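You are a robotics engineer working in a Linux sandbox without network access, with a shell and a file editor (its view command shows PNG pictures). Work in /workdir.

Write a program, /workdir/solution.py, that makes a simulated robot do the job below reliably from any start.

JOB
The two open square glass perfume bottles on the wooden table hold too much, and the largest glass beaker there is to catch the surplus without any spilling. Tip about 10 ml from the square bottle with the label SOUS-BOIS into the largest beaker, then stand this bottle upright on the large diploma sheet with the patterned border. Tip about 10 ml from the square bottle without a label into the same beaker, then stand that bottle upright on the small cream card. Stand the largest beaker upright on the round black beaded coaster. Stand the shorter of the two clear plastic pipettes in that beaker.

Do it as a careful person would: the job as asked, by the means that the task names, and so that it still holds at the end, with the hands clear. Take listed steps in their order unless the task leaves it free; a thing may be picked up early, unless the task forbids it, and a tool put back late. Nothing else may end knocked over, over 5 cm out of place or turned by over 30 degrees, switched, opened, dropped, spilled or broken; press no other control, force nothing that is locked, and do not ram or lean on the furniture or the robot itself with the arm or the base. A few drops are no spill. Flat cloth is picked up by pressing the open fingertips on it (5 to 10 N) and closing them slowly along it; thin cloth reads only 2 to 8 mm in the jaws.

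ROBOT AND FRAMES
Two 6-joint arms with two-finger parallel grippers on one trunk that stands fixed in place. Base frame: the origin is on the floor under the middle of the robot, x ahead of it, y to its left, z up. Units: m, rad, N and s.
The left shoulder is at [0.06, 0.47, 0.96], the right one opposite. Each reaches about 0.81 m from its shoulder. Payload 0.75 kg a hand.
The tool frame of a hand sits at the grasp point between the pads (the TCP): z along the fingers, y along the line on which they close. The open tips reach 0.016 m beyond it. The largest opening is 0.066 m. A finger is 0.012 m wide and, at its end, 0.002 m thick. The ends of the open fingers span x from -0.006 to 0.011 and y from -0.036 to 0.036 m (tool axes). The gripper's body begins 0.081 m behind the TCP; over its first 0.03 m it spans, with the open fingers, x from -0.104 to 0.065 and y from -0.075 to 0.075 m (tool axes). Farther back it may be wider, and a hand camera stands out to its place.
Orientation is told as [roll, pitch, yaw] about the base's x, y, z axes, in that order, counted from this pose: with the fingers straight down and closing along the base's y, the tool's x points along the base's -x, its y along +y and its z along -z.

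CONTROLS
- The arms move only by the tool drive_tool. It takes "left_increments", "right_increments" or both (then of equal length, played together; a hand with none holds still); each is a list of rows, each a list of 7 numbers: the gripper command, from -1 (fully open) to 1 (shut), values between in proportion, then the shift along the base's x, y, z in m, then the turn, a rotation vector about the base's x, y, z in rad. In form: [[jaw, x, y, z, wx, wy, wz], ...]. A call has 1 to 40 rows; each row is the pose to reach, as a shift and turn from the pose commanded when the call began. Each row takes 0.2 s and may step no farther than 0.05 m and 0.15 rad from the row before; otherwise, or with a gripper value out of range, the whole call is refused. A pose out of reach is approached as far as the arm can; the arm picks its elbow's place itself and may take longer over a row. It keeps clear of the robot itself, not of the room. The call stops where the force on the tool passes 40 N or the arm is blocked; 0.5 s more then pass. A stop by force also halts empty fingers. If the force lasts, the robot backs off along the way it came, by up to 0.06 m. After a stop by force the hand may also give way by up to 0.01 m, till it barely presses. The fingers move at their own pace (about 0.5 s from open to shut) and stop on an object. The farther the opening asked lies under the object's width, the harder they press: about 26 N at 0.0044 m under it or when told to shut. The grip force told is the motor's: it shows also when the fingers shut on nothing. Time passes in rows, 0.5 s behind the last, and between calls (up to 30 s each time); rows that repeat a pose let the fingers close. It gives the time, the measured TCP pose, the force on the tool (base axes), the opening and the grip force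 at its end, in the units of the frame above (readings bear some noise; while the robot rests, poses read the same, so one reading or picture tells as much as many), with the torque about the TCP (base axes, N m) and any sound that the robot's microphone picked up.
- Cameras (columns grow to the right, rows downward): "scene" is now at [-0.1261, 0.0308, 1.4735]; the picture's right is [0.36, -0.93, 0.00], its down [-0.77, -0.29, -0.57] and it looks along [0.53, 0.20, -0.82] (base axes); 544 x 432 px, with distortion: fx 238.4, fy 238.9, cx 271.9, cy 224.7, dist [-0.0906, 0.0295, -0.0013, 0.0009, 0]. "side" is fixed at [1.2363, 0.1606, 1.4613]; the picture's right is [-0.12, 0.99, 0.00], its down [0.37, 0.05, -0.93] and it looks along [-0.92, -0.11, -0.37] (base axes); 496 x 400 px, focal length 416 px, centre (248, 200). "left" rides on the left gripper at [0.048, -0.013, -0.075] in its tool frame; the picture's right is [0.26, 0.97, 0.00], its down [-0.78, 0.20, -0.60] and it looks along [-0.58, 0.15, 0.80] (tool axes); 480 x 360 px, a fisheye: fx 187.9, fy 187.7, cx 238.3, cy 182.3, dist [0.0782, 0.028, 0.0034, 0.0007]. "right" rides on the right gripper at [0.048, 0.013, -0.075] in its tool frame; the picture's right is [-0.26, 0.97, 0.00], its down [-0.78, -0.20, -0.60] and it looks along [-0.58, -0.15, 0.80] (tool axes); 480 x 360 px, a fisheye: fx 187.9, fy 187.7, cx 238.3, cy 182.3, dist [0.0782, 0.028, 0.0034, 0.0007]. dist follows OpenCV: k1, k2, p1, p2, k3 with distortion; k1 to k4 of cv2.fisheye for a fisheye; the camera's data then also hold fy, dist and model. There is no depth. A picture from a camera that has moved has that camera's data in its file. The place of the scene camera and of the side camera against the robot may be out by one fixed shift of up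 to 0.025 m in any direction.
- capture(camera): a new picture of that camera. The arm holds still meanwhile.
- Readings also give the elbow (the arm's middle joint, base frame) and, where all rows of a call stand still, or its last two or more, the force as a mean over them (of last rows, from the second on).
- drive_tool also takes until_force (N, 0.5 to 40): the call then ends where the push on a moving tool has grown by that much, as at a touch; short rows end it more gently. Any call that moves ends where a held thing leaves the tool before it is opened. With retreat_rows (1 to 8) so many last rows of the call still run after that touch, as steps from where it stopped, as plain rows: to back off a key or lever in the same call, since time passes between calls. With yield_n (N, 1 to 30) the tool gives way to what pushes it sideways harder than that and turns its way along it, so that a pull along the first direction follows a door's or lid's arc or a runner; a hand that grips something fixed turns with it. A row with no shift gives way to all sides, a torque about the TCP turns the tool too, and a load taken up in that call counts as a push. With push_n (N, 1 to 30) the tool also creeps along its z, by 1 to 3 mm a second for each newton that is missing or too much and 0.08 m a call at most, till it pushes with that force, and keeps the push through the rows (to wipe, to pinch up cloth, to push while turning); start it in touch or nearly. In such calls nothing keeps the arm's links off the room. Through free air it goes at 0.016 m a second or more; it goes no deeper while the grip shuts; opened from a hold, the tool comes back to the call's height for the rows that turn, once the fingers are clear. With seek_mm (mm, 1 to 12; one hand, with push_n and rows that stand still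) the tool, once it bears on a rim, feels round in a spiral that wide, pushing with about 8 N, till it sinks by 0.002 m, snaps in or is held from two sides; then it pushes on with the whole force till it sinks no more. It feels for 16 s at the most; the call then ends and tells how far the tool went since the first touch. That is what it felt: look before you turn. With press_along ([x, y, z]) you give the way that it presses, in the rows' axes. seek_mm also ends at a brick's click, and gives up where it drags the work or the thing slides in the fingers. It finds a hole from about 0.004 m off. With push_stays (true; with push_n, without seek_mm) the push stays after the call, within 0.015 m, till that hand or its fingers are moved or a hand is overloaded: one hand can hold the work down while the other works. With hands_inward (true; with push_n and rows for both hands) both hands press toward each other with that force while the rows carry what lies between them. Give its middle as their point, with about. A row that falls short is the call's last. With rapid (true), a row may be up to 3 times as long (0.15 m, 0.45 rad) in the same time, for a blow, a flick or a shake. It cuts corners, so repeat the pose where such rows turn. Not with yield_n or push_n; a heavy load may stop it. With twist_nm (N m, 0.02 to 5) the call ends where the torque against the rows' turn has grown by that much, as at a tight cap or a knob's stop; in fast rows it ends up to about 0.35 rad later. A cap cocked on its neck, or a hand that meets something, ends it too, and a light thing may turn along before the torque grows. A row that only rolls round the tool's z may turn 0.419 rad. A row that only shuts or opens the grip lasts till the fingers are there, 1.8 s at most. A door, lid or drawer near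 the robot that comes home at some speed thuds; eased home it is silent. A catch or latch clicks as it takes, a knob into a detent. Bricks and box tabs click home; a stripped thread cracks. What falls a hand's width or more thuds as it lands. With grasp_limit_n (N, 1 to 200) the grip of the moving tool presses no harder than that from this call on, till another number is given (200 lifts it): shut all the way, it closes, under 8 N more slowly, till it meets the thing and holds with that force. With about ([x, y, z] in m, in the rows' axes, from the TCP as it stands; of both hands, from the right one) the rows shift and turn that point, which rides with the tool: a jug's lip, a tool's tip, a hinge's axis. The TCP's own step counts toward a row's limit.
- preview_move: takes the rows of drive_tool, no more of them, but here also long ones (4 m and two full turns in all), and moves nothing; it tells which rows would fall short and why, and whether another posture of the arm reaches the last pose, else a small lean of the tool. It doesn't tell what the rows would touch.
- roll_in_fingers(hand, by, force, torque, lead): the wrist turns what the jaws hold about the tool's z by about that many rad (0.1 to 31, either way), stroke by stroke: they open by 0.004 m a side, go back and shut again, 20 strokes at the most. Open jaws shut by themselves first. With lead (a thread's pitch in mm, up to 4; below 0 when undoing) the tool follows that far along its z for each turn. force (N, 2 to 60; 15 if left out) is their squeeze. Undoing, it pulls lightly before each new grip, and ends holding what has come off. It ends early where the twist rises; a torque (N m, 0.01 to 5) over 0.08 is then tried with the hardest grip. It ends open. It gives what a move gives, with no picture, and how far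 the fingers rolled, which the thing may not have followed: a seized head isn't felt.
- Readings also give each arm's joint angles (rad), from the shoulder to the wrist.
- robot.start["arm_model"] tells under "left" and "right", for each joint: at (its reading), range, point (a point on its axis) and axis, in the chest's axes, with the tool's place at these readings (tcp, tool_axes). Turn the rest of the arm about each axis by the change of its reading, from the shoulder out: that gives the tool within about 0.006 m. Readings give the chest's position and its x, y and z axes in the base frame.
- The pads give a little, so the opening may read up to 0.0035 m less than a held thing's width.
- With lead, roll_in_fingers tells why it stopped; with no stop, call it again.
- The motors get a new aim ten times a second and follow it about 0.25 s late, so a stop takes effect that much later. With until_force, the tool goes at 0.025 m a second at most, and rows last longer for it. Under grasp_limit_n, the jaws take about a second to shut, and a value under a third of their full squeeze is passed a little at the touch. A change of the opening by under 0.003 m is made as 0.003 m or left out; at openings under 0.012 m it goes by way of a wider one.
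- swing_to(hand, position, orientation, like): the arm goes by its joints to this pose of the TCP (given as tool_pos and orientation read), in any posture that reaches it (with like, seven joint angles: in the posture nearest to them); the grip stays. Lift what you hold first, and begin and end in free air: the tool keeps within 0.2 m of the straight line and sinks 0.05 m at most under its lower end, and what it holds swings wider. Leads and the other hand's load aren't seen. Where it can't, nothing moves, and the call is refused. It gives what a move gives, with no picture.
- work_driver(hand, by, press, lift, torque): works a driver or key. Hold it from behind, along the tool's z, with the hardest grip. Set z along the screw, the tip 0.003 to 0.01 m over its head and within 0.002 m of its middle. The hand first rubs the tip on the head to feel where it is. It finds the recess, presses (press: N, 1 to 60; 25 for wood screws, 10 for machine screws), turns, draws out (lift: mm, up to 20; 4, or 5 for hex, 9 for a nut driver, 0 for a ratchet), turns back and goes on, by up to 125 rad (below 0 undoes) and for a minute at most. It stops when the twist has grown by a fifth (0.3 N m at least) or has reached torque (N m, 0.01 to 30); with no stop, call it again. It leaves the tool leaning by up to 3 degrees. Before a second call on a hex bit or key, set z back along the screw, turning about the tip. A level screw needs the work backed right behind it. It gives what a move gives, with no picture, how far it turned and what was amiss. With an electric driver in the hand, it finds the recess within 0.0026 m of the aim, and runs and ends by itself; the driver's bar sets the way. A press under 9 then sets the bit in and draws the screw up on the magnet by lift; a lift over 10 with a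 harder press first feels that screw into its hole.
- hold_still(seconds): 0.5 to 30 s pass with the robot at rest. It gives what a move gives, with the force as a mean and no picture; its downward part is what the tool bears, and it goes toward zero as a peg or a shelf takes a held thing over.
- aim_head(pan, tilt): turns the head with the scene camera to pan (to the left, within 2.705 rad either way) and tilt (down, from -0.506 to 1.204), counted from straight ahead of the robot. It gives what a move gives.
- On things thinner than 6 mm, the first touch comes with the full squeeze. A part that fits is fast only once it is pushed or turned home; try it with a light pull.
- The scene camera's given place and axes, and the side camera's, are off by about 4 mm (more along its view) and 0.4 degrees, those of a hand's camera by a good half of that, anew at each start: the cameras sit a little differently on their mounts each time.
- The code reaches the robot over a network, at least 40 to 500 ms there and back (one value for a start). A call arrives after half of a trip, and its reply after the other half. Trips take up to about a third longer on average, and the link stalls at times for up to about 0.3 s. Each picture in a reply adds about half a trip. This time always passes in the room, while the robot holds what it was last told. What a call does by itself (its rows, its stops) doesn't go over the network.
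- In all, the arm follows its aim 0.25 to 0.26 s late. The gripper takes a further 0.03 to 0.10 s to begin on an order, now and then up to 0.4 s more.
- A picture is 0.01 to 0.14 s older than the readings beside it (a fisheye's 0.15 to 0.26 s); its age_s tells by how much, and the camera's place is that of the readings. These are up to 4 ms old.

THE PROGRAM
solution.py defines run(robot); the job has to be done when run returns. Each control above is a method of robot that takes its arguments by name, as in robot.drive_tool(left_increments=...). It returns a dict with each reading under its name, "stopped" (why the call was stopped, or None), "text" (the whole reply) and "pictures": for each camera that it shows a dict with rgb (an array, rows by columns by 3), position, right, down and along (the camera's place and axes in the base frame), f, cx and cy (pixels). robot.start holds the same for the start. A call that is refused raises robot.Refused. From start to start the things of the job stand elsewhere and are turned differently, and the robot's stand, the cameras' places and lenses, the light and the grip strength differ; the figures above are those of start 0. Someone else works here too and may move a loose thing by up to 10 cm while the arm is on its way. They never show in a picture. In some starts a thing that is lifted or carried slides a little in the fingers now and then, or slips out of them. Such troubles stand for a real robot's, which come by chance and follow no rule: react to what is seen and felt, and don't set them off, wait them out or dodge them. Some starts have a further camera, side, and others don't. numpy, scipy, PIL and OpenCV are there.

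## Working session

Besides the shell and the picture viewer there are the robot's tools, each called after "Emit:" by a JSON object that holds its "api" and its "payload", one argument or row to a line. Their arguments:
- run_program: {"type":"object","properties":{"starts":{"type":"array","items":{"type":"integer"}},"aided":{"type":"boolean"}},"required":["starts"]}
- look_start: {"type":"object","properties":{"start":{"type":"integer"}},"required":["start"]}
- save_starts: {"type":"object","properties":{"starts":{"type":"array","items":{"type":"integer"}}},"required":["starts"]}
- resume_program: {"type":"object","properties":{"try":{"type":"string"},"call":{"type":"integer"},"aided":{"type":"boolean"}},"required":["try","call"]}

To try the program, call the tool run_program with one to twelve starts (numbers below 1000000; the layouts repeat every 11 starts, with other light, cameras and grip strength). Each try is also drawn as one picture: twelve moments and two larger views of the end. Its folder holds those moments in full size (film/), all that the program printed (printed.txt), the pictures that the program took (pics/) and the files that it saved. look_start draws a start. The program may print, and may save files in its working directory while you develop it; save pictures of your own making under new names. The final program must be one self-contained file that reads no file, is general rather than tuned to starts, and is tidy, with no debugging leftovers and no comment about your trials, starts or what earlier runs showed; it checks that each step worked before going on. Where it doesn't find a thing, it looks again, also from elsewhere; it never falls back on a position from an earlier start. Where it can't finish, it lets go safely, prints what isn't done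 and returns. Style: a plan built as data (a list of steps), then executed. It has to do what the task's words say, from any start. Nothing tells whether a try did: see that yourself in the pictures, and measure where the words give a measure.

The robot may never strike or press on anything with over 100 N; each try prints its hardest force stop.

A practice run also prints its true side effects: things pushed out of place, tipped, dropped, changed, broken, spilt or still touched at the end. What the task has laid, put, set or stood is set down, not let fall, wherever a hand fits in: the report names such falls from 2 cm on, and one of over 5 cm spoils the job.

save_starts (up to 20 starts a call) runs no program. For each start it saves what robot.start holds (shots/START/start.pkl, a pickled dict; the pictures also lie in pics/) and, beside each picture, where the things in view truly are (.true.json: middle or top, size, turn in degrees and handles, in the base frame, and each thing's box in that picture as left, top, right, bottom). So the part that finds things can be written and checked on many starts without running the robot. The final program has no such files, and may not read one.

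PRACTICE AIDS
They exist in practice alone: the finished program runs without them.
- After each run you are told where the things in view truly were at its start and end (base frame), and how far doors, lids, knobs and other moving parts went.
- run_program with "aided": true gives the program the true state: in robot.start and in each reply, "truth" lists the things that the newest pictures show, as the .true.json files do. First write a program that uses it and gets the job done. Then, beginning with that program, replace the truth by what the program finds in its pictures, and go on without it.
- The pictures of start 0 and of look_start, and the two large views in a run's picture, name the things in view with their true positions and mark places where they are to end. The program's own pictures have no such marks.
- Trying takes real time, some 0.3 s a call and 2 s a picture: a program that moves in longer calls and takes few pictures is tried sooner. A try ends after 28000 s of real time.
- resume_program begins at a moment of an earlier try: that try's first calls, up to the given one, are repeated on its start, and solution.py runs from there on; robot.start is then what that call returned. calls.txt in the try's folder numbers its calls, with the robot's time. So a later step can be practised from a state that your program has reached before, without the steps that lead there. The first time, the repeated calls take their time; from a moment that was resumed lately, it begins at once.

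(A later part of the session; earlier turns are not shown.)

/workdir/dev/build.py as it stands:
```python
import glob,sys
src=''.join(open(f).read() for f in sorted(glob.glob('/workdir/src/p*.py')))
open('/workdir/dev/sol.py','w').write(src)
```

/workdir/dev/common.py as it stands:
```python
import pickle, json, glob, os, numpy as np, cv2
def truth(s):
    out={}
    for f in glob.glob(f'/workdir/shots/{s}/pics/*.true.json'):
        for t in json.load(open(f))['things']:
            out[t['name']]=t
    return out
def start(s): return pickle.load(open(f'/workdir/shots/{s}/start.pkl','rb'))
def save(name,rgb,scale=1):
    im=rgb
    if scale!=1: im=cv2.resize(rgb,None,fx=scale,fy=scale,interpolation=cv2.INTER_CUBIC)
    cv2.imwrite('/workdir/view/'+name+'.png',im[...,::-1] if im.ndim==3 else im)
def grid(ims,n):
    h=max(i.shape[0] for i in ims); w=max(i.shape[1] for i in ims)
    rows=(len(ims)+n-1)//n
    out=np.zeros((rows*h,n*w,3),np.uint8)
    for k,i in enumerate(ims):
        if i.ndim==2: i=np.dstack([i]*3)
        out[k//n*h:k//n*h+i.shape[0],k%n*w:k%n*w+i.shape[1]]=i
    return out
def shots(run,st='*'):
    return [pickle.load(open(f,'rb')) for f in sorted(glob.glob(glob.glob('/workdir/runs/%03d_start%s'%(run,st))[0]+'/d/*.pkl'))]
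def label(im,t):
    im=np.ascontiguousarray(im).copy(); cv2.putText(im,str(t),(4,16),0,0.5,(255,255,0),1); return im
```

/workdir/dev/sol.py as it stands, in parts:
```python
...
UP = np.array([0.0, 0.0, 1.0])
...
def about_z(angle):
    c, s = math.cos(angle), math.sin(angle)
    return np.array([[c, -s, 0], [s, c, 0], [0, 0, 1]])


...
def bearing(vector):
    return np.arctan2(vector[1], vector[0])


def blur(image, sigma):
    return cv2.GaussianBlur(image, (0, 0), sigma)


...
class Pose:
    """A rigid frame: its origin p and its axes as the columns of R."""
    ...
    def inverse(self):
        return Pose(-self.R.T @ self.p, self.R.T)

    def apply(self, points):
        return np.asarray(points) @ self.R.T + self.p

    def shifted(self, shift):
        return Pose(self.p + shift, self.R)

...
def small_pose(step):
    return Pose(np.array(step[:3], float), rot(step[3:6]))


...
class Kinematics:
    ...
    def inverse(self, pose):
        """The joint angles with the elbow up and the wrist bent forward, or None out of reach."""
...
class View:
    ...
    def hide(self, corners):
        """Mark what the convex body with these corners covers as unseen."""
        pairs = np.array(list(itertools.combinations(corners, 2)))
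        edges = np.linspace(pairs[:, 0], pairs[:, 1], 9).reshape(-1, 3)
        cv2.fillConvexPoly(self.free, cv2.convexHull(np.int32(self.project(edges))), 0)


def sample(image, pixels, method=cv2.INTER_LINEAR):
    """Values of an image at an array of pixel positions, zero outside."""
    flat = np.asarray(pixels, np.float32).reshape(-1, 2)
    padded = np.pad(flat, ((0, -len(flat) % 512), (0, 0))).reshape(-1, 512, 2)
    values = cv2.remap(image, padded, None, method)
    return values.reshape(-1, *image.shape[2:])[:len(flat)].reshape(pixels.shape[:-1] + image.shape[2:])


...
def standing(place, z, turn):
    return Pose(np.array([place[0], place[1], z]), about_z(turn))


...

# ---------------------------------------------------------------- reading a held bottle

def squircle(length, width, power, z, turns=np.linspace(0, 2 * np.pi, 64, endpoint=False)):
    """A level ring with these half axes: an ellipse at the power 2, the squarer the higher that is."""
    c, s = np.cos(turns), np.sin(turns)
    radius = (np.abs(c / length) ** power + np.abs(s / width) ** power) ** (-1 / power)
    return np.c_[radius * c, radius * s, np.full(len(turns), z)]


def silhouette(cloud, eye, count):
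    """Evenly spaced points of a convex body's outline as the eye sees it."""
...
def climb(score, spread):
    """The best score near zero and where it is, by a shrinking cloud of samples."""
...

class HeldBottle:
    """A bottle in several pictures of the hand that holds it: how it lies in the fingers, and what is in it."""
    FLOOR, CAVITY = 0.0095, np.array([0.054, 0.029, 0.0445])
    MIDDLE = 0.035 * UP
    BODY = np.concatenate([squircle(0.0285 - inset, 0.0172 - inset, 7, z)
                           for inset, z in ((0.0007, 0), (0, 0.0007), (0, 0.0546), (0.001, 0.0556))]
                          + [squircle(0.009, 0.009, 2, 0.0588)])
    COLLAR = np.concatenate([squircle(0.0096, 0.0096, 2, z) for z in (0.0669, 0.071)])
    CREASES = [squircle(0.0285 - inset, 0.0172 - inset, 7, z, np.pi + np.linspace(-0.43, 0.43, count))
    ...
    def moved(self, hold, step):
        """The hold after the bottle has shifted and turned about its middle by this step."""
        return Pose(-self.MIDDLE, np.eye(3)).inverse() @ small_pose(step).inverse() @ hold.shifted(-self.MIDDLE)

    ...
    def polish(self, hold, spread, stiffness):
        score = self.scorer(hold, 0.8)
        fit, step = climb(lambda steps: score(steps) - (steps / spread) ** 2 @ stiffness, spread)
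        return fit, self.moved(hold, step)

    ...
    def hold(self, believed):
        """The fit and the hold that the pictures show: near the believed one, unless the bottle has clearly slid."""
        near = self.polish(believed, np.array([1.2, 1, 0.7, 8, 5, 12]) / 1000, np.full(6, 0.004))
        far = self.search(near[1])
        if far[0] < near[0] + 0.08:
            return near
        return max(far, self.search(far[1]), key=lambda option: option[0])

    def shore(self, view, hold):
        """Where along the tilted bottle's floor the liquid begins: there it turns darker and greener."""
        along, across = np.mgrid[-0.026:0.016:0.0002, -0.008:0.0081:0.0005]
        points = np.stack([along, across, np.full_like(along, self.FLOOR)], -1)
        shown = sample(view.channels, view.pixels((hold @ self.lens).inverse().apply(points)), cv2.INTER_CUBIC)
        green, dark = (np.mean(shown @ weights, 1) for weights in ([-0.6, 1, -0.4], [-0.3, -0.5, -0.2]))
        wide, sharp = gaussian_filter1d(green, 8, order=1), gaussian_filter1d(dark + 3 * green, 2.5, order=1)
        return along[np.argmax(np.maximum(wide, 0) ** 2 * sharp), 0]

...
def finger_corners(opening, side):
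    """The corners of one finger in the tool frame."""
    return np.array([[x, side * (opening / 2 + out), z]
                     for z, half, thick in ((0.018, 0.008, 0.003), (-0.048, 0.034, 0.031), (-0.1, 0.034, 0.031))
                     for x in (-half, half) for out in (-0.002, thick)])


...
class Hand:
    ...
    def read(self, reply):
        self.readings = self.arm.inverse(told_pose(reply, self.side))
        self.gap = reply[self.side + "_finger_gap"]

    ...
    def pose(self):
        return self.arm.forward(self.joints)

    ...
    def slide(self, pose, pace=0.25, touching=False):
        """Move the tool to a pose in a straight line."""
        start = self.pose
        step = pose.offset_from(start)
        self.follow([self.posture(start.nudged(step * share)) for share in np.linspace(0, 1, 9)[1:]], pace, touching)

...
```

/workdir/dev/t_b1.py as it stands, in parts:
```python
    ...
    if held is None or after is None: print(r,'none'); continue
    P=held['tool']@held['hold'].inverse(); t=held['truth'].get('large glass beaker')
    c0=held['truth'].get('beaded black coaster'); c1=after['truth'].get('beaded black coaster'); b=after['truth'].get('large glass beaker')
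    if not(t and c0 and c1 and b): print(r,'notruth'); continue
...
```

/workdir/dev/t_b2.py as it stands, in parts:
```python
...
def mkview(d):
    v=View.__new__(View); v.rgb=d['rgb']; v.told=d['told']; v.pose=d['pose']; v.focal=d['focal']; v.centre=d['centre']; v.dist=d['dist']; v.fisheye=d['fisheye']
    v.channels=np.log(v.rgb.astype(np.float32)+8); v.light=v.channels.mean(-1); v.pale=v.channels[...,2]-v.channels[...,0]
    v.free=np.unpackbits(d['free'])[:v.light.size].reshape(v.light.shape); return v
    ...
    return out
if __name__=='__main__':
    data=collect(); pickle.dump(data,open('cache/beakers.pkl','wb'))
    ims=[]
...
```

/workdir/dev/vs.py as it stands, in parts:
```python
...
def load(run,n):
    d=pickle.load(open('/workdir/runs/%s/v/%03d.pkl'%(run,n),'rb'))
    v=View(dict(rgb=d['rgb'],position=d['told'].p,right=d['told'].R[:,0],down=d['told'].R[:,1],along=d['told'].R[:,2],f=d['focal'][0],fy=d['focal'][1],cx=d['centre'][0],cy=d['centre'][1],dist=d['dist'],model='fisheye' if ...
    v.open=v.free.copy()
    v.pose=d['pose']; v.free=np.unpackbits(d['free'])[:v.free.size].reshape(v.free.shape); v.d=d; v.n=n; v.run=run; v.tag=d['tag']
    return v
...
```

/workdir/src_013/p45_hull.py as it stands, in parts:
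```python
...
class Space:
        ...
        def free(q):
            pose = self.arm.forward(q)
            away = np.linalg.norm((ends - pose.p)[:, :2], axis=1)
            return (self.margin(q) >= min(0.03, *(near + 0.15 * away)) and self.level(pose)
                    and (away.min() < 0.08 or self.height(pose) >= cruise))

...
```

View /workdir/view/b2.png

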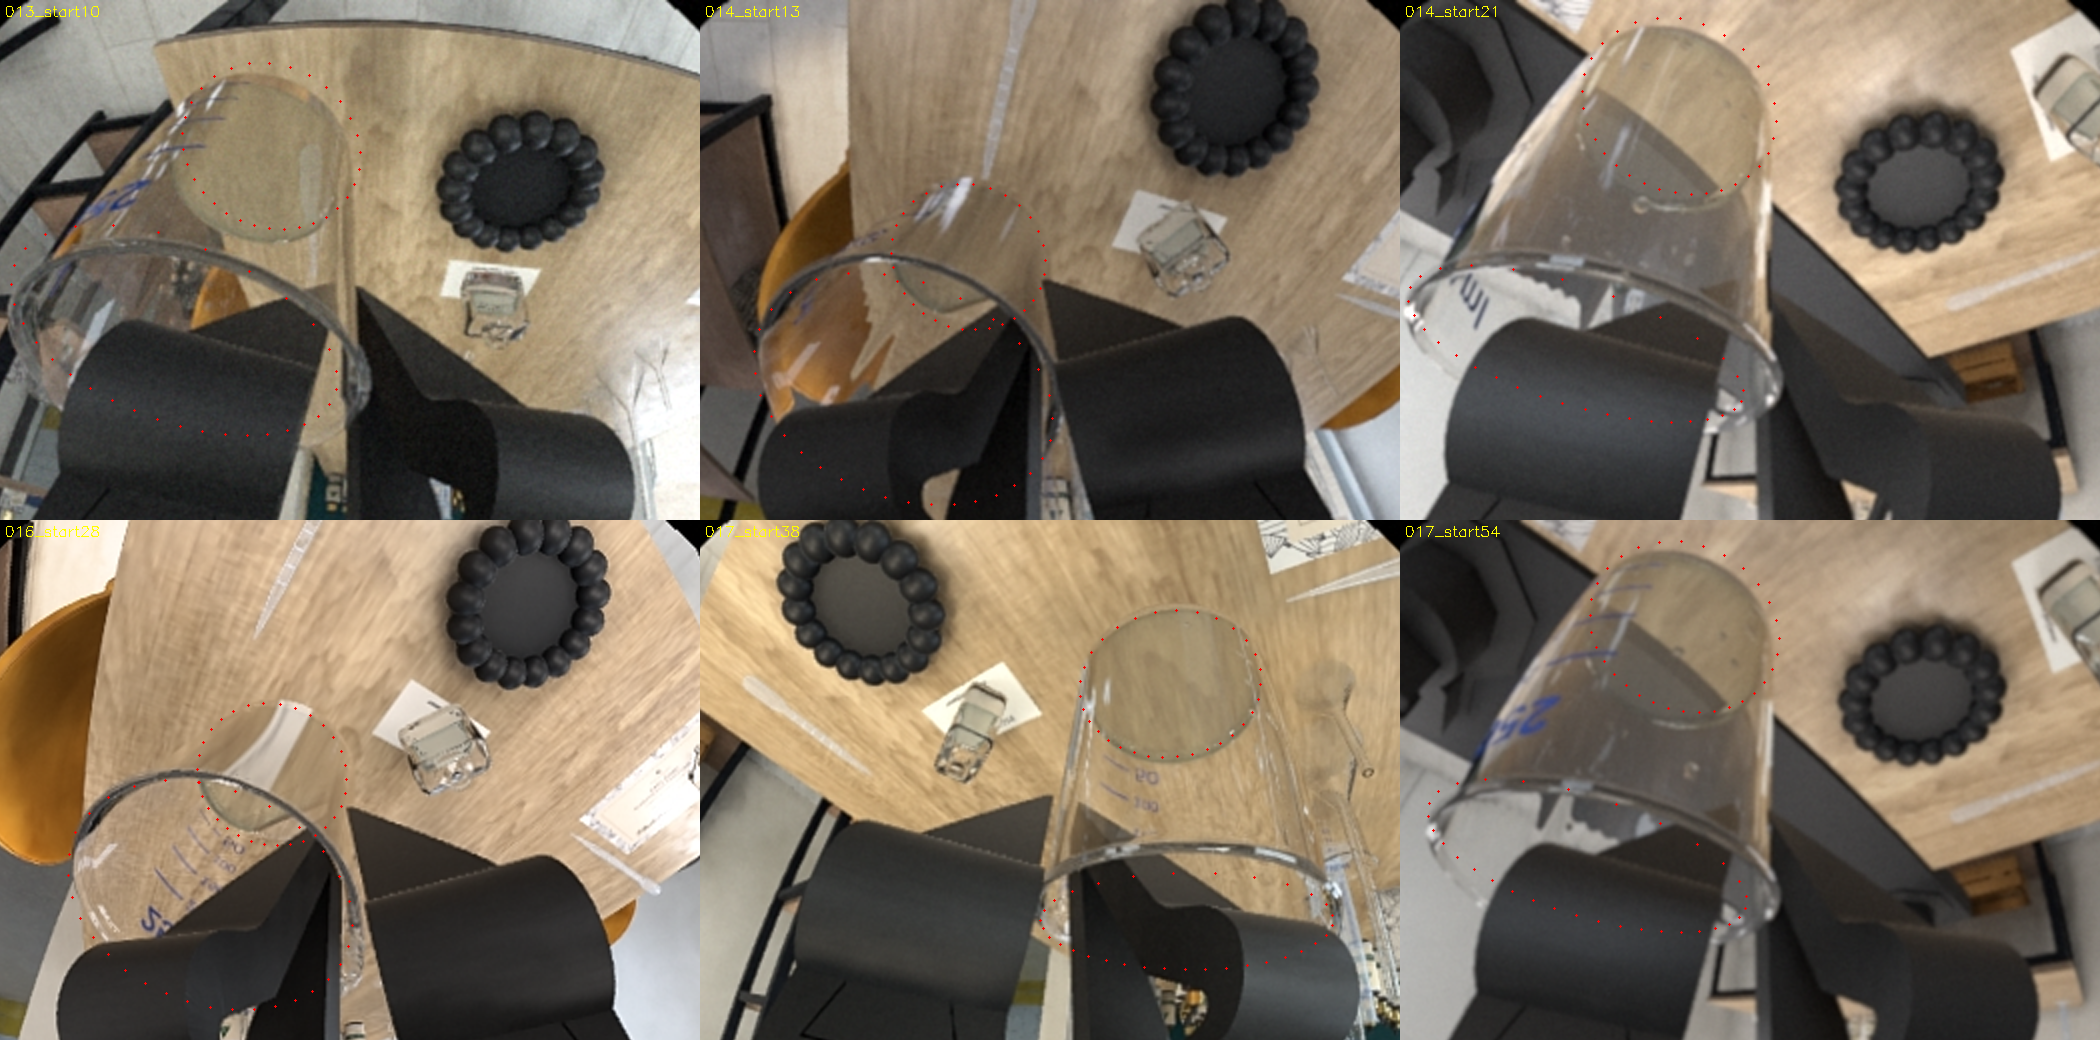

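```bash
cd /workdir/dev; cat > t_b3.py <<'E'
import sol,pickle,glob,sys,re,numpy as np,cv2,time
from common import *
from sol import *
from t_b2 import mkview
np.set_printoptions(precision=1,suppress=True,linewidth=200)
class HB(HeldBottle):
    MIDDLE=0.08*UP
    WALL=np.concatenate([squircle(r,r,2,z) for r,z in ((0.031,0),(0.034,0.003),(0.034,0.09))])
    RIM=squircle(0.0347,0.0347,2,0.094); FOOT=squircle(0.0335,0.0335,2,0.005)
    def scorer(self,hold,softness):
        eye,pixels,edges=hold@self.lens,self.views[0].pixels,blur(self.edges,softness)
        side=silhouette(self.WALL,eye,90)
        lines=[side,self.RIM,self.FOOT]
        along=np.concatenate([np.gradient(pixels(eye.inverse().apply(line))@[1,1j]) for line in lines])
        points=np.concatenate(lines)
        w=sample(self.mask,pixels(eye.inverse().apply(points)),cv2.INTER_NEAREST)*np.r_[side[:,2]<0.085,np.ones(64)*1.5,np.ones(64)]
        wanted=-(along/np.abs(along))**2*w/w.sum(); points=points-self.MIDDLE; self.pts=points[w>0]+self.MIDDLE
        def score(steps):
            places=points@Rotation.from_rotvec(-steps[:,3:]).as_matrix()+self.MIDDLE+steps[:,None,:3]
            shown=sample(edges,pixels(np.float32(eye.inverse().apply(places))))
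            return shown[...,0]@wanted.real+shown[...,1]@wanted.imag
        return score
    def search(self,hold):
        grid=np.array([[x/1000,0,z/1000,0,p,0] for x in np.arange(-20,21,1.5) for z in np.arange(-15,9,1.5) for p in np.radians(np.arange(-20,21,2))])
        A=about_z(bearing(hold.R[:,1])-np.pi/2); steps=np.c_[grid[:,:3]@A.T,grid[:,3:]@A.T]
        fits=np.concatenate(list(map(self.scorer(hold,2),np.array_split(steps,20)))); options=[]
        for _ in range(5):
            n=fits.argmax(); fits[np.linalg.norm((grid-grid[n])/[0.004,1,0.003,1,0.08,1],axis=1)<1]=-1
            options.append(self.polish(self.moved(hold,steps[n]),np.array([1.5,1.5,1,25,25,25])/1000,np.full(6,0.002)))
        return sorted(options,key=lambda o:-o[0])
def fingers(v,d):
    v2=mkview(d); v2.free=np.pad(np.ones(np.subtract(v.light.shape,4),np.uint8),2); rows,cols=np.indices(v.light.shape); v2.free[np.hypot(cols-v.centre[0],rows-v.centre[1])>0.48*480]=0
    tool=v.pose@d['lens'].inverse()
    for s in -1,1: v2.hide(tool.apply(finger_corners(d['gap'],s)))
    return v2.free
if __name__=='__main__':
    data=pickle.load(open('cache/beakers.pkl','rb')); ims=[]
    for name,d,_,_ in data:
        v=mkview(d); b=HB([v],d['lens']); b.mask=fingers(v,d); t0=time.time(); opts=b.search(d['hold']); fit,hold=opts[0]
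        t=d['truth']['large glass beaker']; c=d['truth']['beaded black coaster']; ce=np.array(c['centre'])-d['things']['coaster'].p; 
        P0=d['tool']@d['hold'].inverse(); P=v.pose@(hold@d['lens']).inverse(); m=d['hold']@hold.inverse()
        e0=np.array(t['centre'])-P0.apply([0,0,0.0475])-ce*[1,1,0]; e=np.array(t['centre'])-P.apply([0,0,0.0475])-ce*[1,1,0]
        rival=max([o[0] for o in opts if np.linalg.norm((hold@o[1].inverse()).p[:2])>0.003],default=0)
        print(name,'fit %.2f rival %.2f'%(fit,rival),'foot moved',m.p*1000,'err before',e0*1000,'after',e*1000,'tilt %.1f -> %.1f true %d'%(np.degrees(np.arccos(P0.R[2,2])),np.degrees(np.arccos(P.R[2,2])),t['tilt']),'%.1fs'%(time.time()-t0))
        b.scorer(hold,1); im=cv2.resize(d['rgb'],None,fx=2,fy=2,interpolation=cv2.INTER_CUBIC)
        for p in v.pixels((hold@d['lens']).inverse().apply(b.pts))[::2]: cv2.circle(im,(int(p[0]*2+.5),int(p[1]*2+.5)),1,(255,0,0),-1)
        ims.append(label(im[:520,130:830],name))
    save('b2',grid(ims[1::8],3))
E
OMP_NUM_THREADS=1 python t_b3.py
```

```text
013_start0 fit 0.67 rival 0.00 foot moved [-2.3  2.   0.5] err before [-2.1  3.3  1.6] after [-0.4  0.2  0.5] tilt 7.0 -> 9.0 true 9 0.3s
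013_start10 fit 0.52 rival 0.45 foot moved [ 1.5 -0.8  7.2] err before [-1.6 -1.4  5. ] after [-0.7  0.2 -0.9] tilt 6.6 -> 6.0 true 10 0.3s
013_start3 fit 0.43 rival 0.40 foot moved [-2.8  3.8  0.5] err before [-4.9 -3.4 -1.7] after [ 0.4 -0.9 -0.7] tilt 16.4 -> 17.0 true 16 0.3s
013_start4 fit 0.38 rival 0.26 foot moved [-0.3  2.2 -3.2] err before [ 0.   5.5 -1.1] after [-2.5  1.3  0. ] tilt 6.6 -> 7.9 true 9 0.3s
013_start5 fit 0.44 rival 0.00 foot moved [1.3 1.9 2.2] err before [-2.6  0.9  0.7] after [-1.  -2.5 -1.6] tilt 3.2 -> 0.5 true 3 0.4s
013_start6 fit 0.46 rival 0.45 foot moved [ 3.9  1.  -2.3] err before [-2.   0.4 -1.5] after [-3.2 -1.7  2.1] tilt 16.3 -> 18.4 true 17 0.3s
013_start7 fit 0.39 rival 0.37 foot moved [-0.2  3.4 -1.9] err before [-2.7  0.5 -0.1] after [-0.2 -0.2  2.9] tilt 16.3 -> 17.0 true 16 0.3s
014_start11 fit 0.49 rival 0.00 foot moved [-1.2 -1.6  0.8] err before [-1.2 -2.9  0.3] after [ 1.  -1.3 -1.5] tilt 4.3 -> 3.2 true 3 0.4s
014_start12 fit 0.41 rival 0.38 foot moved [-5.   2.3  2. ] err before [-5.6 -3.3 -0.4] after [-0.3  0.2 -0.9] tilt 15.7 -> 16.0 true 15 0.4s
014_start13 fit 0.39 rival 0.35 foot moved [-2.2  1.9 -2.1] err before [-5.7  0.8 -0.6] after [-3.6 -1.6 -0. ] tilt 15.1 -> 17.7 true 15 0.3s
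014_start14 fit 0.43 rival 0.35 foot moved [-1.1  2.1 -1. ] err before [-3.9 -2.2 -0.8] after [-3.2 -0.1  1.6] tilt 16.2 -> 16.1 true 17 0.3s
014_start15 fit 0.37 rival 0.33 foot moved [-0.6 -3.8  0.8] err before [-3.   4.3  0.9] after [-3.1  2.9 -2.3] tilt 3.0 -> 4.3 true 5 0.3s
014_start16 fit 0.33 rival 0.00 foot moved [2.  0.9 2.6] err before [-1.4  0.5  0.6] after [-1.5 -0.5 -1.1] tilt 3.4 -> 3.6 true 4 0.3s
014_start17 fit 0.49 rival 0.00 foot moved [1.1 1.9 3.3] err before [-2.4 -1.8 -2.5] after [ 2.3 -1.4 -4.8] tilt 16.4 -> 19.7 true 17 0.3s
014_start18 fit 0.44 rival 0.43 foot moved [-0.8  3.3  1.3] err before [-3.7  1.6 -0.9] after [ 0.6  1.8 -1.3] tilt 15.8 -> 17.2 true 16 0.4s
014_start19 fit 0.48 rival 0.00 foot moved [-0.7 -0.4  0.4] err before [1.1 0.1 1.9] after [-2.2 -1.2  1.2] tilt 3.0 -> 3.4 true 4 0.3s
014_start20 fit 0.56 rival 0.00 foot moved [-2.4 -0.1 -3.2] err before [ 5.6 -0.2  0.6] after [4.  0.2 3. ] tilt 3.5 -> 3.2 true 2 0.3s
014_start21 fit 0.50 rival 0.00 foot moved [ 2.1 -0.6  0. ] err before [ 1.6 -2.9  4.5] after [ 2.  -2.2  4.6] tilt 2.9 -> 2.7 true 6 0.4s
016_start2 fit 0.44 rival 0.37 foot moved [-0.4 -4.7  2.4] err before [-7.3 -2.   1.5] after [-1.6 -0.4 -1.1] tilt 15.3 -> 15.5 true 15 0.3s
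016_start22 fit 0.47 rival 0.00 foot moved [-1.1  0.7 -0.6] err before [-1.3 -1.8  0.8] after [ 0.4 -2.   0.9] tilt 3.4 -> 3.3 true 4 0.3s
016_start23 fit 0.39 rival 0.31 foot moved [-6.1  2.8 -3.4] err before [-4.2 -1.6 -1.2] after [-2.   1.1  3.1] tilt 14.9 -> 11.1 true 11 0.3s
016_start24 fit 0.51 rival 0.00 foot moved [-3.9 -5.7 -9.9] err before [ -4.3  -0.  -12.7] after [-1.   0.3 -2. ] tilt 14.8 -> 12.2 true 11 0.3s
016_start25 fit 0.40 rival 0.00 foot moved [-4.1  2.9 -1. ] err before [-4.7 -2.  -1.4] after [-1.9  0.8  0.9] tilt 16.5 -> 15.7 true 16 0.4s
016_start26 fit 0.46 rival 0.40 foot moved [-1.2 -1.9 -0.8] err before [ 1.3  1.5 -3. ] after [-0.2 -0.9 -2.6] tilt 3.2 -> 2.0 true 4 0.4s
016_start27 fit 0.28 rival 0.27 foot moved [-6.3 -5.2  1.5] err before [ 0.9 -1.6 -0.4] after [-1.2  3.1 -1.5] tilt 5.4 -> 9.3 true 14 0.3s
016_start28 fit 0.40 rival 0.39 foot moved [0.7 3.5 0.3] err before [-2.3  0.2 -2.2] after [ 0.8  0.3 -1.1] tilt 16.8 -> 17.9 true 17 0.4s
016_start29 fit 0.41 rival 0.35 foot moved [ 5.6  0.1 -0.7] err before [0.7 2.4 0.5] after [-0.6 -0.1  0.3] tilt 16.2 -> 18.4 true 16 0.4s
016_start30 fit 0.51 rival 0.00 foot moved [-2.4 -0.2 -1.6] err before [ 2.7 -1.5  1.6] after [ 0.1 -1.6  2.6] tilt 2.4 -> 3.0 true 2 0.4s
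016_start31 fit 0.53 rival 0.00 foot moved [-3.1 -1.4  2.3] err before [ 5.6  0.1 -0.2] after [ 2.4 -1.  -2.9] tilt 3.3 -> 4.7 true 4 0.3s
016_start32 fit 0.51 rival 0.00 foot moved [-1.1 -2.9  1.3] err before [ 3.  -0.8  4.1] after [ 2.5 -1.7  2.8] tilt 2.3 -> 4.1 true 6 0.3s
017_start31 fit 0.51 rival 0.37 foot moved [ 6.1  5.3 -3.8] err before [ 2.2 -2.3 -1.8] after [ 3.6 -0.3  2.4] tilt 3.0 -> 2.2 true 4 0.3s
017_start35 fit 0.35 rival 0.00 foot moved [-0.3 -1.8 -1.7] err before [-5.3 -2.9 -4.6] after [-2.4 -1.7 -3.1] tilt 15.5 -> 19.0 true 18 0.3s
017_start36 fit 0.43 rival 0.40 foot moved [ 3.3  0.3 -5.7] err before [-0.2  1.3 -0.5] after [ 0.2 -0.5  4.9] tilt 5.6 -> 5.0 true 6 0.3s
017_start38 fit 0.48 rival 0.00 foot moved [ 0.1 -0.3 -2. ] err before [-3.   1.4 -0.1] after [-1.7  1.8  1.6] tilt 3.4 -> 2.7 true 3 0.3s
017_start39 fit 0.53 rival 0.00 foot moved [-2.3  2.3  0.9] err before [-3.1 -1.8 -1.1] after [ 1.9 -0.7 -0.5] tilt 17.0 -> 18.5 true 18 0.3s
017_start41 fit 0.48 rival 0.35 foot moved [ 1.3 -2.5  1.5] err before [ 2.3 -0.2  2.2] after [-0.6 -1.3  0.4] tilt 2.1 -> 2.8 true 5 0.4s
017_start42 fit 0.47 rival 0.35 foot moved [ 3.4 -1.2 -3. ] err before [-1.4 -1.1 -1.5] after [-0.4 -0.1  1.9] tilt 2.8 -> 1.6 true 2 0.3s
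017_start43 fit 0.53 rival 0.44 foot moved [ 1.5  3.5 -2.9] err before [ 0.8 -3.7  2.4] after [ 2.5 -2.5  6.1] tilt 2.5 -> 1.5 true 3 0.3s
017_start46 fit 0.38 rival 0.36 foot moved [ 6.3 18.  -2.7] err before [-5.5  2.3  1.3] after [-16.   -0.1   1.4] tilt 15.7 -> 26.2 true 16 0.3s
017_start52 fit 0.53 rival 0.37 foot moved [-1.6  2.4 -2.8] err before [ 2.6 -1.2  0.8] after [ 0.1 -1.3  2.9] tilt 2.7 -> 1.9 true 1 0.4s
017_start53 fit 0.58 rival 0.00 foot moved [-2.7 -0.9  0.1] err before [5.4 1.4 1. ] after [ 1.7 -0.   0.7] tilt 2.5 -> 2.7 true 3 0.3s
017_start54 fit 0.54 rival 0.00 foot moved [2.3 0.3 0.5] err before [ 0.8 -3.7  4. ] after [ 1.7 -3.   4.9] tilt 2.5 -> 2.3 true 5 0.3s
```

View /workdir/view/b2.png

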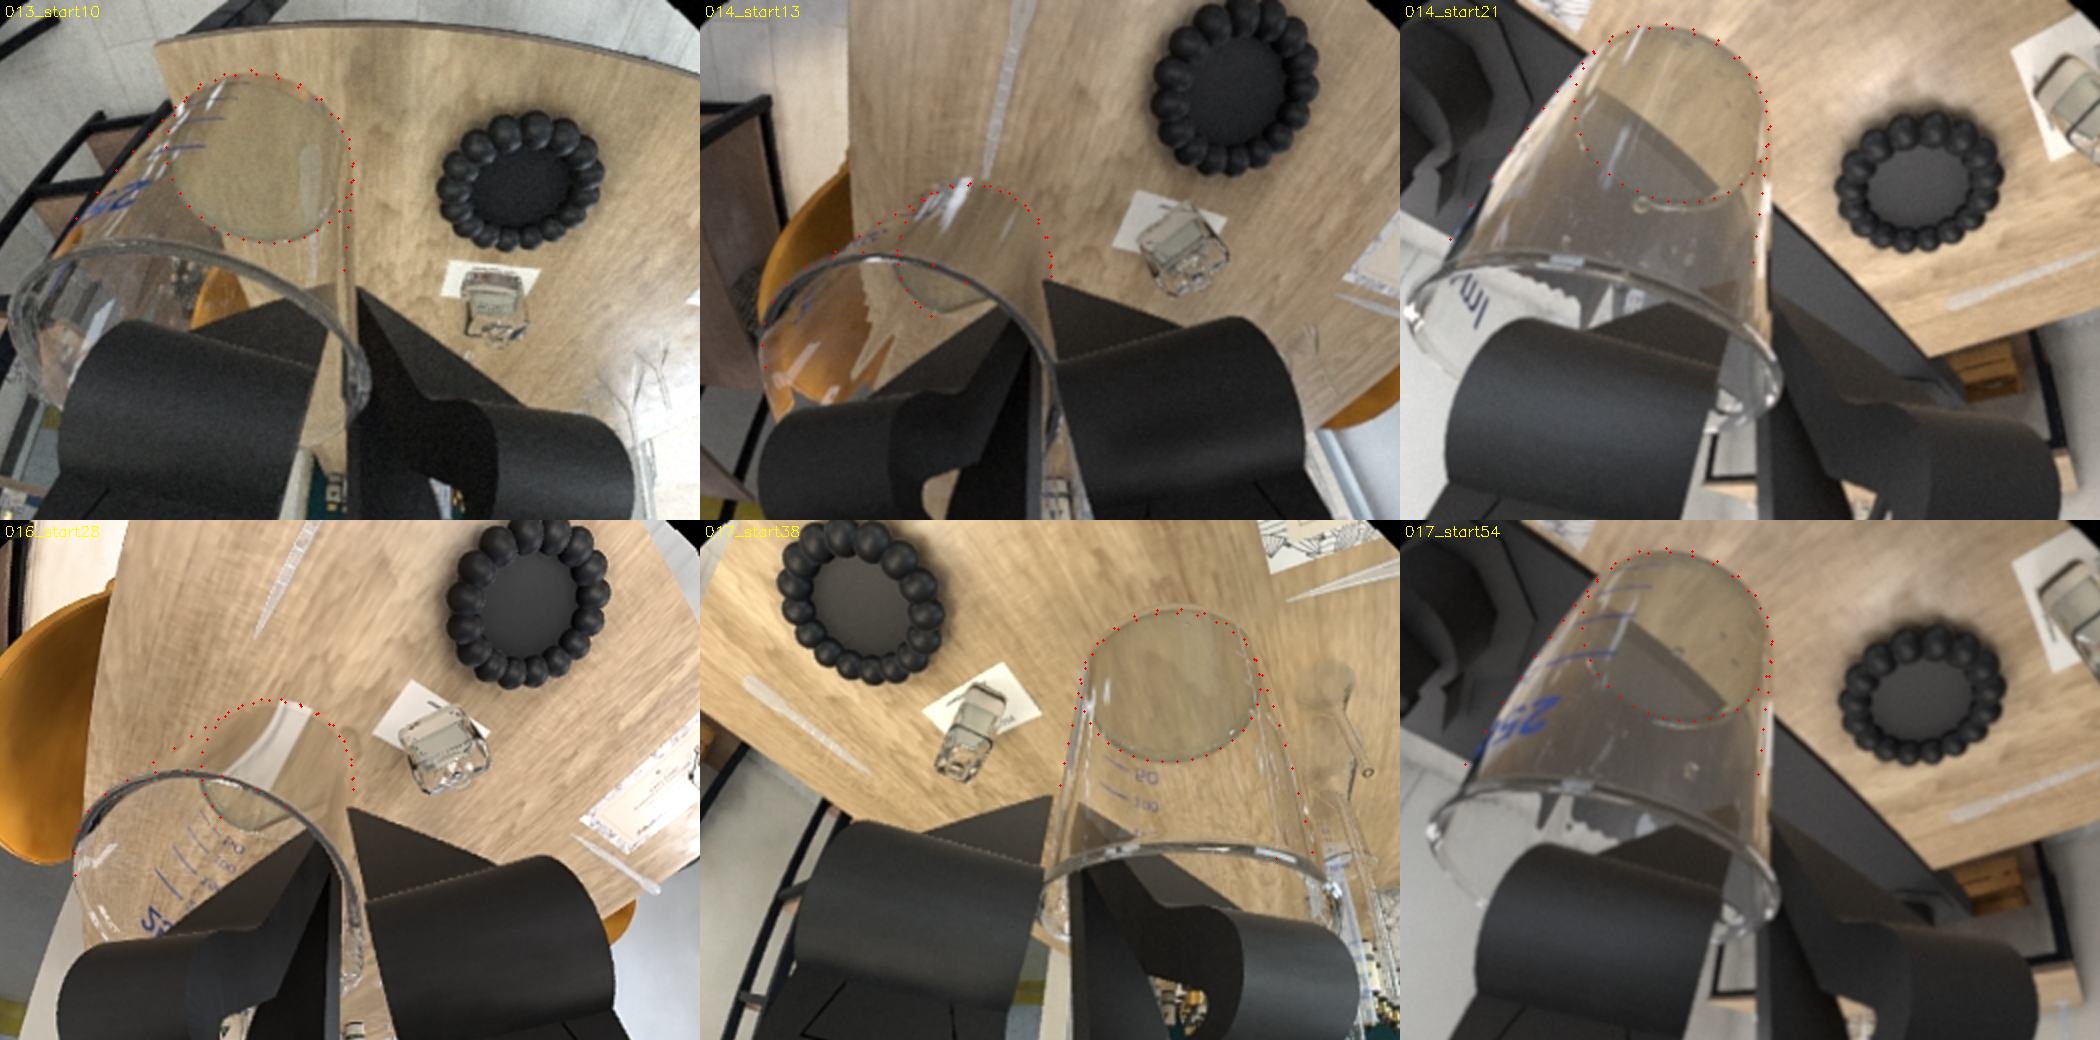

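```bash
cd /workdir; cp -r src src_017; python - <<'E'
s=open('/workdir/src/p42_held.py').read()
a=s.index('class HeldBottle:'); b=s.index('    def shore(')
new='''class Held:
    """A thing in pictures of the hand that holds it, which tell how it lies in the fingers.

    Its lines are the outlines of its SOLIDS and its CREASES. It moves about its MIDDLE: by SLIDES
    along the pads, which close along its y, and by as much as NEAR or FAR round a believed hold or a slide.
    """
    MIDDLE = SOLIDS = CREASES = SLIDES = NEAR = FAR = None

    def __init__(self, views, lens):
        self.views, self.lens, edges = views, lens, []
        for view in views:
            down, right = np.gradient(blur(view.channels, 0.8), axis=(0, 1))
            edge = np.mean((right + 1j * down) ** 2, -1)
            edges.append(np.dstack([edge.real, edge.imag]) / (np.abs(edge)[..., None] + 0.03 ** 2))
        self.edges = np.float32(np.mean(edges, 0))

    def moved(self, hold, step):
        """The hold after the thing has shifted and turned about its middle by this step."""
        return Pose(-self.MIDDLE, np.eye(3)).inverse() @ small_pose(step).inverse() @ hold.shifted(-self.MIDDLE)

    def scorer(self, hold, softness):
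        """A function that tells for many steps from this hold how well the thing's lines fit the edges.

        Edges in a halo round the thing count against it.
        """
        eye, pixels, edges = hold @ self.lens, self.views[0].pixels, blur(self.edges, softness)
        whole = np.concatenate([solid for solid, _ in self.SOLIDS]) - self.MIDDLE
        halo = [silhouette(self.MIDDLE + whole * (1 + gap / np.abs(whole).max(0)), eye, 50) for gap in (0.002, 0.004)]
        lines = [silhouette(solid, eye, count) for solid, count in self.SOLIDS] + self.CREASES
        own, other = sum(map(len, lines)), sum(map(len, halo))
        along = np.concatenate([np.gradient(pixels(eye.inverse().apply(line)) @ [1, 1j]) for line in lines + halo])
        wanted = (along / np.abs(along)) ** 2 * np.repeat([-1, 1], [own, other]) / own
        points = np.concatenate(lines + halo) - self.MIDDLE

        def score(steps):
            places = points @ Rotation.from_rotvec(-steps[:, 3:]).as_matrix() + self.MIDDLE + steps[:, None, :3]
            shown = sample(edges, pixels(np.float32(eye.inverse().apply(places))))
            return shown[..., 0] @ wanted.real + shown[..., 1] @ wanted.imag
        return score

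    def polish(self, hold, spread, stiffness):
        score = self.scorer(hold, 0.8)
        fit, step = climb(lambda steps: score(steps) - (steps / spread) ** 2 @ stiffness, spread)
        return fit, self.moved(hold, step)

    def search(self, hold):
        """The best fit and its hold among those that the thing can slide to from this one."""
        fits, options = np.concatenate(list(map(self.scorer(hold, 1.5), np.array_split(self.SLIDES, 50)))), []
        for _ in range(6):
            step = self.SLIDES[fits.argmax()]
            fits[np.linalg.norm((self.SLIDES - step) / [0.004, 1, 0.003, 1, 0.08, 1], axis=1) < 1] = -1
            options.append(self.polish(self.moved(hold, step), self.FAR, np.array([0, 1, 0, 1, 0, 1]) * 0.002))
        return max(options, key=lambda option: option[0])

    def hold(self, believed):
        """The fit and the hold that the pictures show: near the believed one, unless the thing has clearly slid."""
        near = self.polish(believed, self.NEAR, np.full(6, 0.004))
        far = self.search(near[1])
        if far[0] < near[0] + 0.08:
            return near
        return max(far, self.search(far[1]), key=lambda option: option[0])


class HeldBeaker(Held):
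    MIDDLE = 0.08 * UP
    SOLIDS = [(np.concatenate([squircle(radius, radius, 2, z)
                               for radius, z in ((0.031, 0), (0.034, 0.003), (0.034, 0.09))]), 110)]
    CREASES = [squircle(0.0347, 0.0347, 2, 0.094), squircle(0.0335, 0.0335, 2, 0.005)]
    SLIDES = slides((-0.018, 0.018), (-0.018, 0.008), 0.35)
    NEAR, FAR = np.array([[2, 1.5, 1.5, 25, 35, 25], [1.5, 1, 1, 15, 25, 15]]) / 1000

    def hold(self, believed):
        spin = standing((0, 0), 0, bearing(believed.R[:, 1]) - np.pi / 2)
        fit, hold = super().hold(spin.inverse() @ believed)
        return fit, spin @ hold


class HeldBottle(Held):
    """A held bottle, and what is in it."""
    FLOOR, CAVITY = 0.0095, np.array([0.054, 0.029, 0.0445])
    MIDDLE = 0.035 * UP
    SOLIDS = [(np.concatenate([squircle(0.0285 - inset, 0.0172 - inset, 7, z)
                               for inset, z in ((0.0007, 0), (0, 0.0007), (0, 0.0546), (0.001, 0.0556))]
                              + [squircle(0.009, 0.009, 2, 0.0588)]), 110),
              (np.concatenate([squircle(0.0096, 0.0096, 2, z) for z in (0.0669, 0.071)]), 44)]
    CREASES = [squircle(0.0285 - inset, 0.0172 - inset, 7, z, np.pi + np.linspace(-0.43, 0.43, count))
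               for inset, z, count in ((0.0005, FLOOR, 24), (0.001, 0.0537, 20), (0, 0.0552, 10))]
    SLIDES = slides((-0.015, 0.03), (-0.042, 0.008), 0.245)
    NEAR, FAR = np.array([[1.2, 1, 0.7, 8, 5, 12], [1.5, 0.5, 1, 5, 25, 8]]) / 1000

'''
s=s[:a]+new+s[b:]
s=s.replace('''class Held:''','''def slides(along, up, turn):
    """Steps of a thing between pads that close along its y, within these ranges."""
    return np.array([[x, 0, z, 0, pitch, 0] for x in np.arange(along[0], along[1] + 1e-4, 0.0015)
                     for z in np.arange(up[0], up[1] + 1e-4, 0.001) for pitch in np.arange(-turn, turn + 1e-4, 0.035)])


class Held:''',1).replace('reading a held bottle','reading a held thing')
open('/workdir/src/p42_held.py','w').write(s)
E
cd dev; python build.py; cat > t_b4.py <<'E'
import sol,pickle,glob,sys,re,numpy as np,cv2,time
from common import *
from sol import *
from t_b2 import mkview
np.set_printoptions(precision=1,suppress=True,linewidth=200)
data=pickle.load(open('cache/beakers.pkl','rb'))
def ev(cls,verbose=False):
    E=[];T=[];F=[];ims=[]
    for name,d,_,_ in data:
        v=mkview(d); b=cls([v],d['lens']); fit,hold=b.hold(d['hold'])
        t=d['truth']['large glass beaker']; c=d['truth']['beaded black coaster']; ce=np.array(c['centre'])-d['things']['coaster'].p
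        P0=d['tool']@d['hold'].inverse(); P=v.pose@(hold@d['lens']).inverse(); m=d['hold']@hold.inverse()
        e0=np.array(t['centre'])-P0.apply([0,0,0.0475])-ce*[1,1,0]; e=np.array(t['centre'])-P.apply([0,0,0.0475])-ce*[1,1,0]
        tl=np.degrees(np.arccos(P.R[2,2])); E.append(e*1000); T.append(tl-t['tilt']); F.append(fit)
        if verbose: print(name,'fit %.2f'%fit,'foot moved',m.p*1000,'err before',e0*1000,'after',e*1000,'tilt %.1f -> %.1f true %d'%(np.degrees(np.arccos(P0.R[2,2])),tl,t['tilt']))
    E=np.array(E); print(cls.__name__,'mean',E.mean(0),'rms',np.sqrt((E**2).mean(0)),'max',np.abs(E).max(0),'tilt mean %.1f rms %.1f max %.1f'%(np.mean(T),np.sqrt(np.mean(np.square(T))),np.abs(T).max()),'fit min %.2f med %.2f'%(min(F),np.median(F)))
if __name__=='__main__':
    ev(HeldBeaker,True)
    half=np.linspace(np.pi/2,3*np.pi/2,48)
    class Half(HeldBeaker): CREASES=[squircle(0.0347,0.0347,2,0.094,half),squircle(0.0335,0.0335,2,0.005)]
    ev(Half)
    class Half2(HeldBeaker): CREASES=[squircle(0.0357,0.0357,2,0.094,half),squircle(0.0335,0.0335,2,0.005)]
    ev(Half2)
    class Half3(Half): SOLIDS=[(np.concatenate([squircle(r,r,2,z) for r,z in ((0.031,0),(0.034,0.003),(0.034,0.06))]),80)]
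    ev(Half3)
E
OMP_NUM_THREADS=1 python t_b4.py
```

```text
013_start0 fit 0.43 foot moved [-2.3  1.8  0.2] err before [-2.1  3.3  1.6] after [-0.6  0.2  0.8] tilt 7.0 -> 8.8 true 9
013_start10 fit 0.28 foot moved [3.  0.4 2.3] err before [-1.6 -1.4  5. ] after [-1.2  0.1  4. ] tilt 6.6 -> 8.5 true 10
013_start3 fit 0.23 foot moved [-3.7  3.4 -2. ] err before [-4.9 -3.4 -1.7] after [-0.6 -1.8  1.6] tilt 16.4 -> 15.4 true 16
013_start4 fit 0.24 foot moved [-0.7  2.5 -1.7] err before [ 0.   5.5 -1.1] after [-1.5  1.  -1.4] tilt 6.6 -> 8.7 true 9
013_start5 fit 0.29 foot moved [ 1.6  0.9 -0.1] err before [-2.6  0.9  0.7] after [-2.3  0.   0.9] tilt 3.2 -> 3.0 true 3
013_start6 fit 0.24 foot moved [ 0.1  2.8 -0.6] err before [-2.   0.4 -1.5] after [ 0.5 -0.7  1.5] tilt 16.3 -> 17.5 true 17
013_start7 fit 0.23 foot moved [-0.2  3.6 -0.3] err before [-2.7  0.5 -0.1] after [ 0.2 -0.9  1.2] tilt 16.3 -> 16.1 true 16
014_start11 fit 0.31 foot moved [-1.3 -1.9 -1.3] err before [-1.2 -2.9  0.3] after [ 0.8 -1.7  0.6] tilt 4.3 -> 3.9 true 3
014_start12 fit 0.22 foot moved [-5.8  1.4 -1.6] err before [-5.6 -3.3 -0.4] after [-1.8 -0.9  2.3] tilt 15.7 -> 14.9 true 15
014_start13 fit 0.20 foot moved [-3.  -0.5 -0.6] err before [-5.7  0.8 -0.6] after [-1.7 -1.6 -1.2] tilt 15.1 -> 16.2 true 15
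014_start14 fit 0.21 foot moved [-1.2  2.2 -1.8] err before [-3.9 -2.2 -0.8] after [-2.9 -0.8  2.3] tilt 16.2 -> 15.9 true 17
014_start15 fit 0.23 foot moved [ 0.5 -3.5 -1.1] err before [-3.   4.3  0.9] after [-2.8  2.8 -0.4] tilt 3.0 -> 2.9 true 5
014_start16 fit 0.18 foot moved [ 2.7  0.2 -1.5] err before [-1.4  0.5  0.6] after [-2.4 -0.6  3. ] tilt 3.4 -> 3.9 true 4
014_start17 fit 0.24 foot moved [-1.3  2.2  0.7] err before [-2.4 -1.8 -2.5] after [ 1.8 -0.1 -2.1] tilt 16.4 -> 18.2 true 17
014_start18 fit 0.23 foot moved [-1.   3.1  0.1] err before [-3.7  1.6 -0.9] after [ 0.   1.8 -0.2] tilt 15.8 -> 17.0 true 16
014_start19 fit 0.33 foot moved [-0.8 -0.4  0.8] err before [1.1 0.1 1.9] after [-2.4 -1.   0.8] tilt 3.0 -> 3.7 true 4
014_start20 fit 0.38 foot moved [-2.7 -1.2 -0.7] err before [ 5.6 -0.2  0.6] after [1.6 0.1 0.4] tilt 3.5 -> 2.3 true 2
014_start21 fit 0.30 foot moved [ 1.9 -1.   0.4] err before [ 1.6 -2.9  4.5] after [ 1.8 -2.1  4.3] tilt 2.9 -> 3.3 true 6
016_start2 fit 0.25 foot moved [-0.3 -4.  -0.3] err before [-7.3 -2.   1.5] after [-2.6 -0.5  1.4] tilt 15.3 -> 16.0 true 15
016_start22 fit 0.32 foot moved [-0.8  0.3 -0.4] err before [-1.3 -1.8  0.8] after [ 0.2 -1.5  0.8] tilt 3.4 -> 3.3 true 4
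016_start23 fit 0.23 foot moved [-5.5  3.5  0.4] err before [-4.2 -1.6 -1.2] after [-0.4  0.9 -0.5] tilt 14.9 -> 11.7 true 11
016_start24 fit 0.34 foot moved [-4.3 -5.6 -4.4] err before [ -4.3  -0.  -12.7] after [ 1.2  0.3 -7.3] tilt 14.8 -> 12.7 true 11
016_start25 fit 0.23 foot moved [-4.2  2.7 -1.7] err before [-4.7 -2.  -1.4] after [-2.3  0.8  1.5] tilt 16.5 -> 15.6 true 16
016_start26 fit 0.26 foot moved [-0.1 -2.2  0.3] err before [ 1.3  1.5 -3. ] after [ 0.3 -0.3 -3.8] tilt 3.2 -> 3.2 true 4
016_start27 fit 0.24 foot moved [-6.9 -5.8  0.9] err before [ 0.9 -1.6 -0.4] after [ 0.3  1.  -0.3] tilt 5.4 -> 13.5 true 14
016_start28 fit 0.20 foot moved [-2.2  3.1 -1. ] err before [-2.3  0.2 -2.2] after [0.2 1.8 0.5] tilt 16.8 -> 16.4 true 17
016_start29 fit 0.21 foot moved [5.3 0.4 0.1] err before [0.7 2.4 0.5] after [ 0.   0.  -0.3] tilt 16.2 -> 18.3 true 16
016_start30 fit 0.35 foot moved [-2.4 -0.3 -1. ] err before [ 2.7 -1.5  1.6] after [-1.1 -1.1  1.9] tilt 2.4 -> 2.2 true 2
016_start31 fit 0.38 foot moved [-1.8 -1.  -0.7] err before [ 5.6  0.1 -0.2] after [ 2.3 -1.   0.1] tilt 3.3 -> 3.8 true 4
016_start32 fit 0.32 foot moved [-0.5 -2.7  1.1] err before [ 3.  -0.8  4.1] after [ 1.  -1.5  3. ] tilt 2.3 -> 3.6 true 6
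017_start31 fit 0.29 foot moved [ 5.2  5.4 -2.3] err before [ 2.2 -2.3 -1.8] after [ 3.  -0.6  1. ] tilt 3.0 -> 2.1 true 4
017_start35 fit 0.18 foot moved [-0.2 -1.4 -0.6] err before [-5.3 -2.9 -4.6] after [-2.  -2.2 -4.2] tilt 15.5 -> 18.6 true 18
017_start36 fit 0.27 foot moved [ 3.6  0.1 -0.7] err before [-0.2  1.3 -0.5] after [-1.7 -0.1  0.2] tilt 5.6 -> 6.2 true 6
017_start38 fit 0.30 foot moved [-0.6  0.5 -1.1] err before [-3.   1.4 -0.1] after [-1.3  1.6  0.6] tilt 3.4 -> 2.5 true 3
017_start39 fit 0.27 foot moved [-2.8  2.  -0.3] err before [-3.1 -1.8 -1.1] after [ 0.9 -0.3  0.5] tilt 17.0 -> 17.9 true 18
017_start41 fit 0.31 foot moved [ 1.9 -1.9 -0.9] err before [ 2.3 -0.2  2.2] after [-0.8 -1.3  2.8] tilt 2.1 -> 2.8 true 5
017_start42 fit 0.28 foot moved [ 2.7 -2.4 -1.7] err before [-1.4 -1.1 -1.5] after [-0.  -0.1  0.5] tilt 2.8 -> 1.4 true 2
017_start43 fit 0.34 foot moved [0.4 2.8 1.7] err before [ 0.8 -3.7  2.4] after [-1.2 -1.9  1.6] tilt 2.5 -> 2.3 true 3
017_start46 fit 0.20 foot moved [-1.6 -1.4 -1.3] err before [-5.5  2.3  1.3] after [-3.8  1.1  2.1] tilt 15.7 -> 15.8 true 16
017_start52 fit 0.37 foot moved [-2.4  2.  -0.1] err before [ 2.6 -1.2  0.8] after [-2.2 -1.4  0.2] tilt 2.7 -> 1.0 true 1
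017_start53 fit 0.38 foot moved [-3.  -0.8  0.3] err before [5.4 1.4 1. ] after [ 1.2 -0.2  0.5] tilt 2.5 -> 2.5 true 3
017_start54 fit 0.34 foot moved [2.6 0.2 0.1] err before [ 0.8 -3.7  4. ] after [ 1.7 -3.   5.2] tilt 2.5 -> 2.6 true 5
HeldBeaker mean [-0.5 -0.4  0.6] rms [1.7 1.3 2.3] max [3.8 3.  7.3] tilt mean -0.3 rms 1.1 max 2.7 fit min 0.18 med 0.27
Half mean [-0.5 -0.4  0.6] rms [1.7 1.3 2.6] max [4.6 3.  7.5] tilt mean -0.1 rms 1.3 max 4.8 fit min 0.21 med 0.33
Half2 mean [-0.6 -0.5  0.2] rms [1.7 1.1 2.1] max [3.5 3.1 7. ] tilt mean -0.3 rms 0.9 max 2.3 fit min 0.19 med 0.32
Half3 mean [-0.4 -0.3  0.6] rms [1.6 1.2 2. ] max [3.9 3.2 4.5] tilt mean -0.3 rms 1.1 max 3.3 fit min 0.21 med 0.33
```

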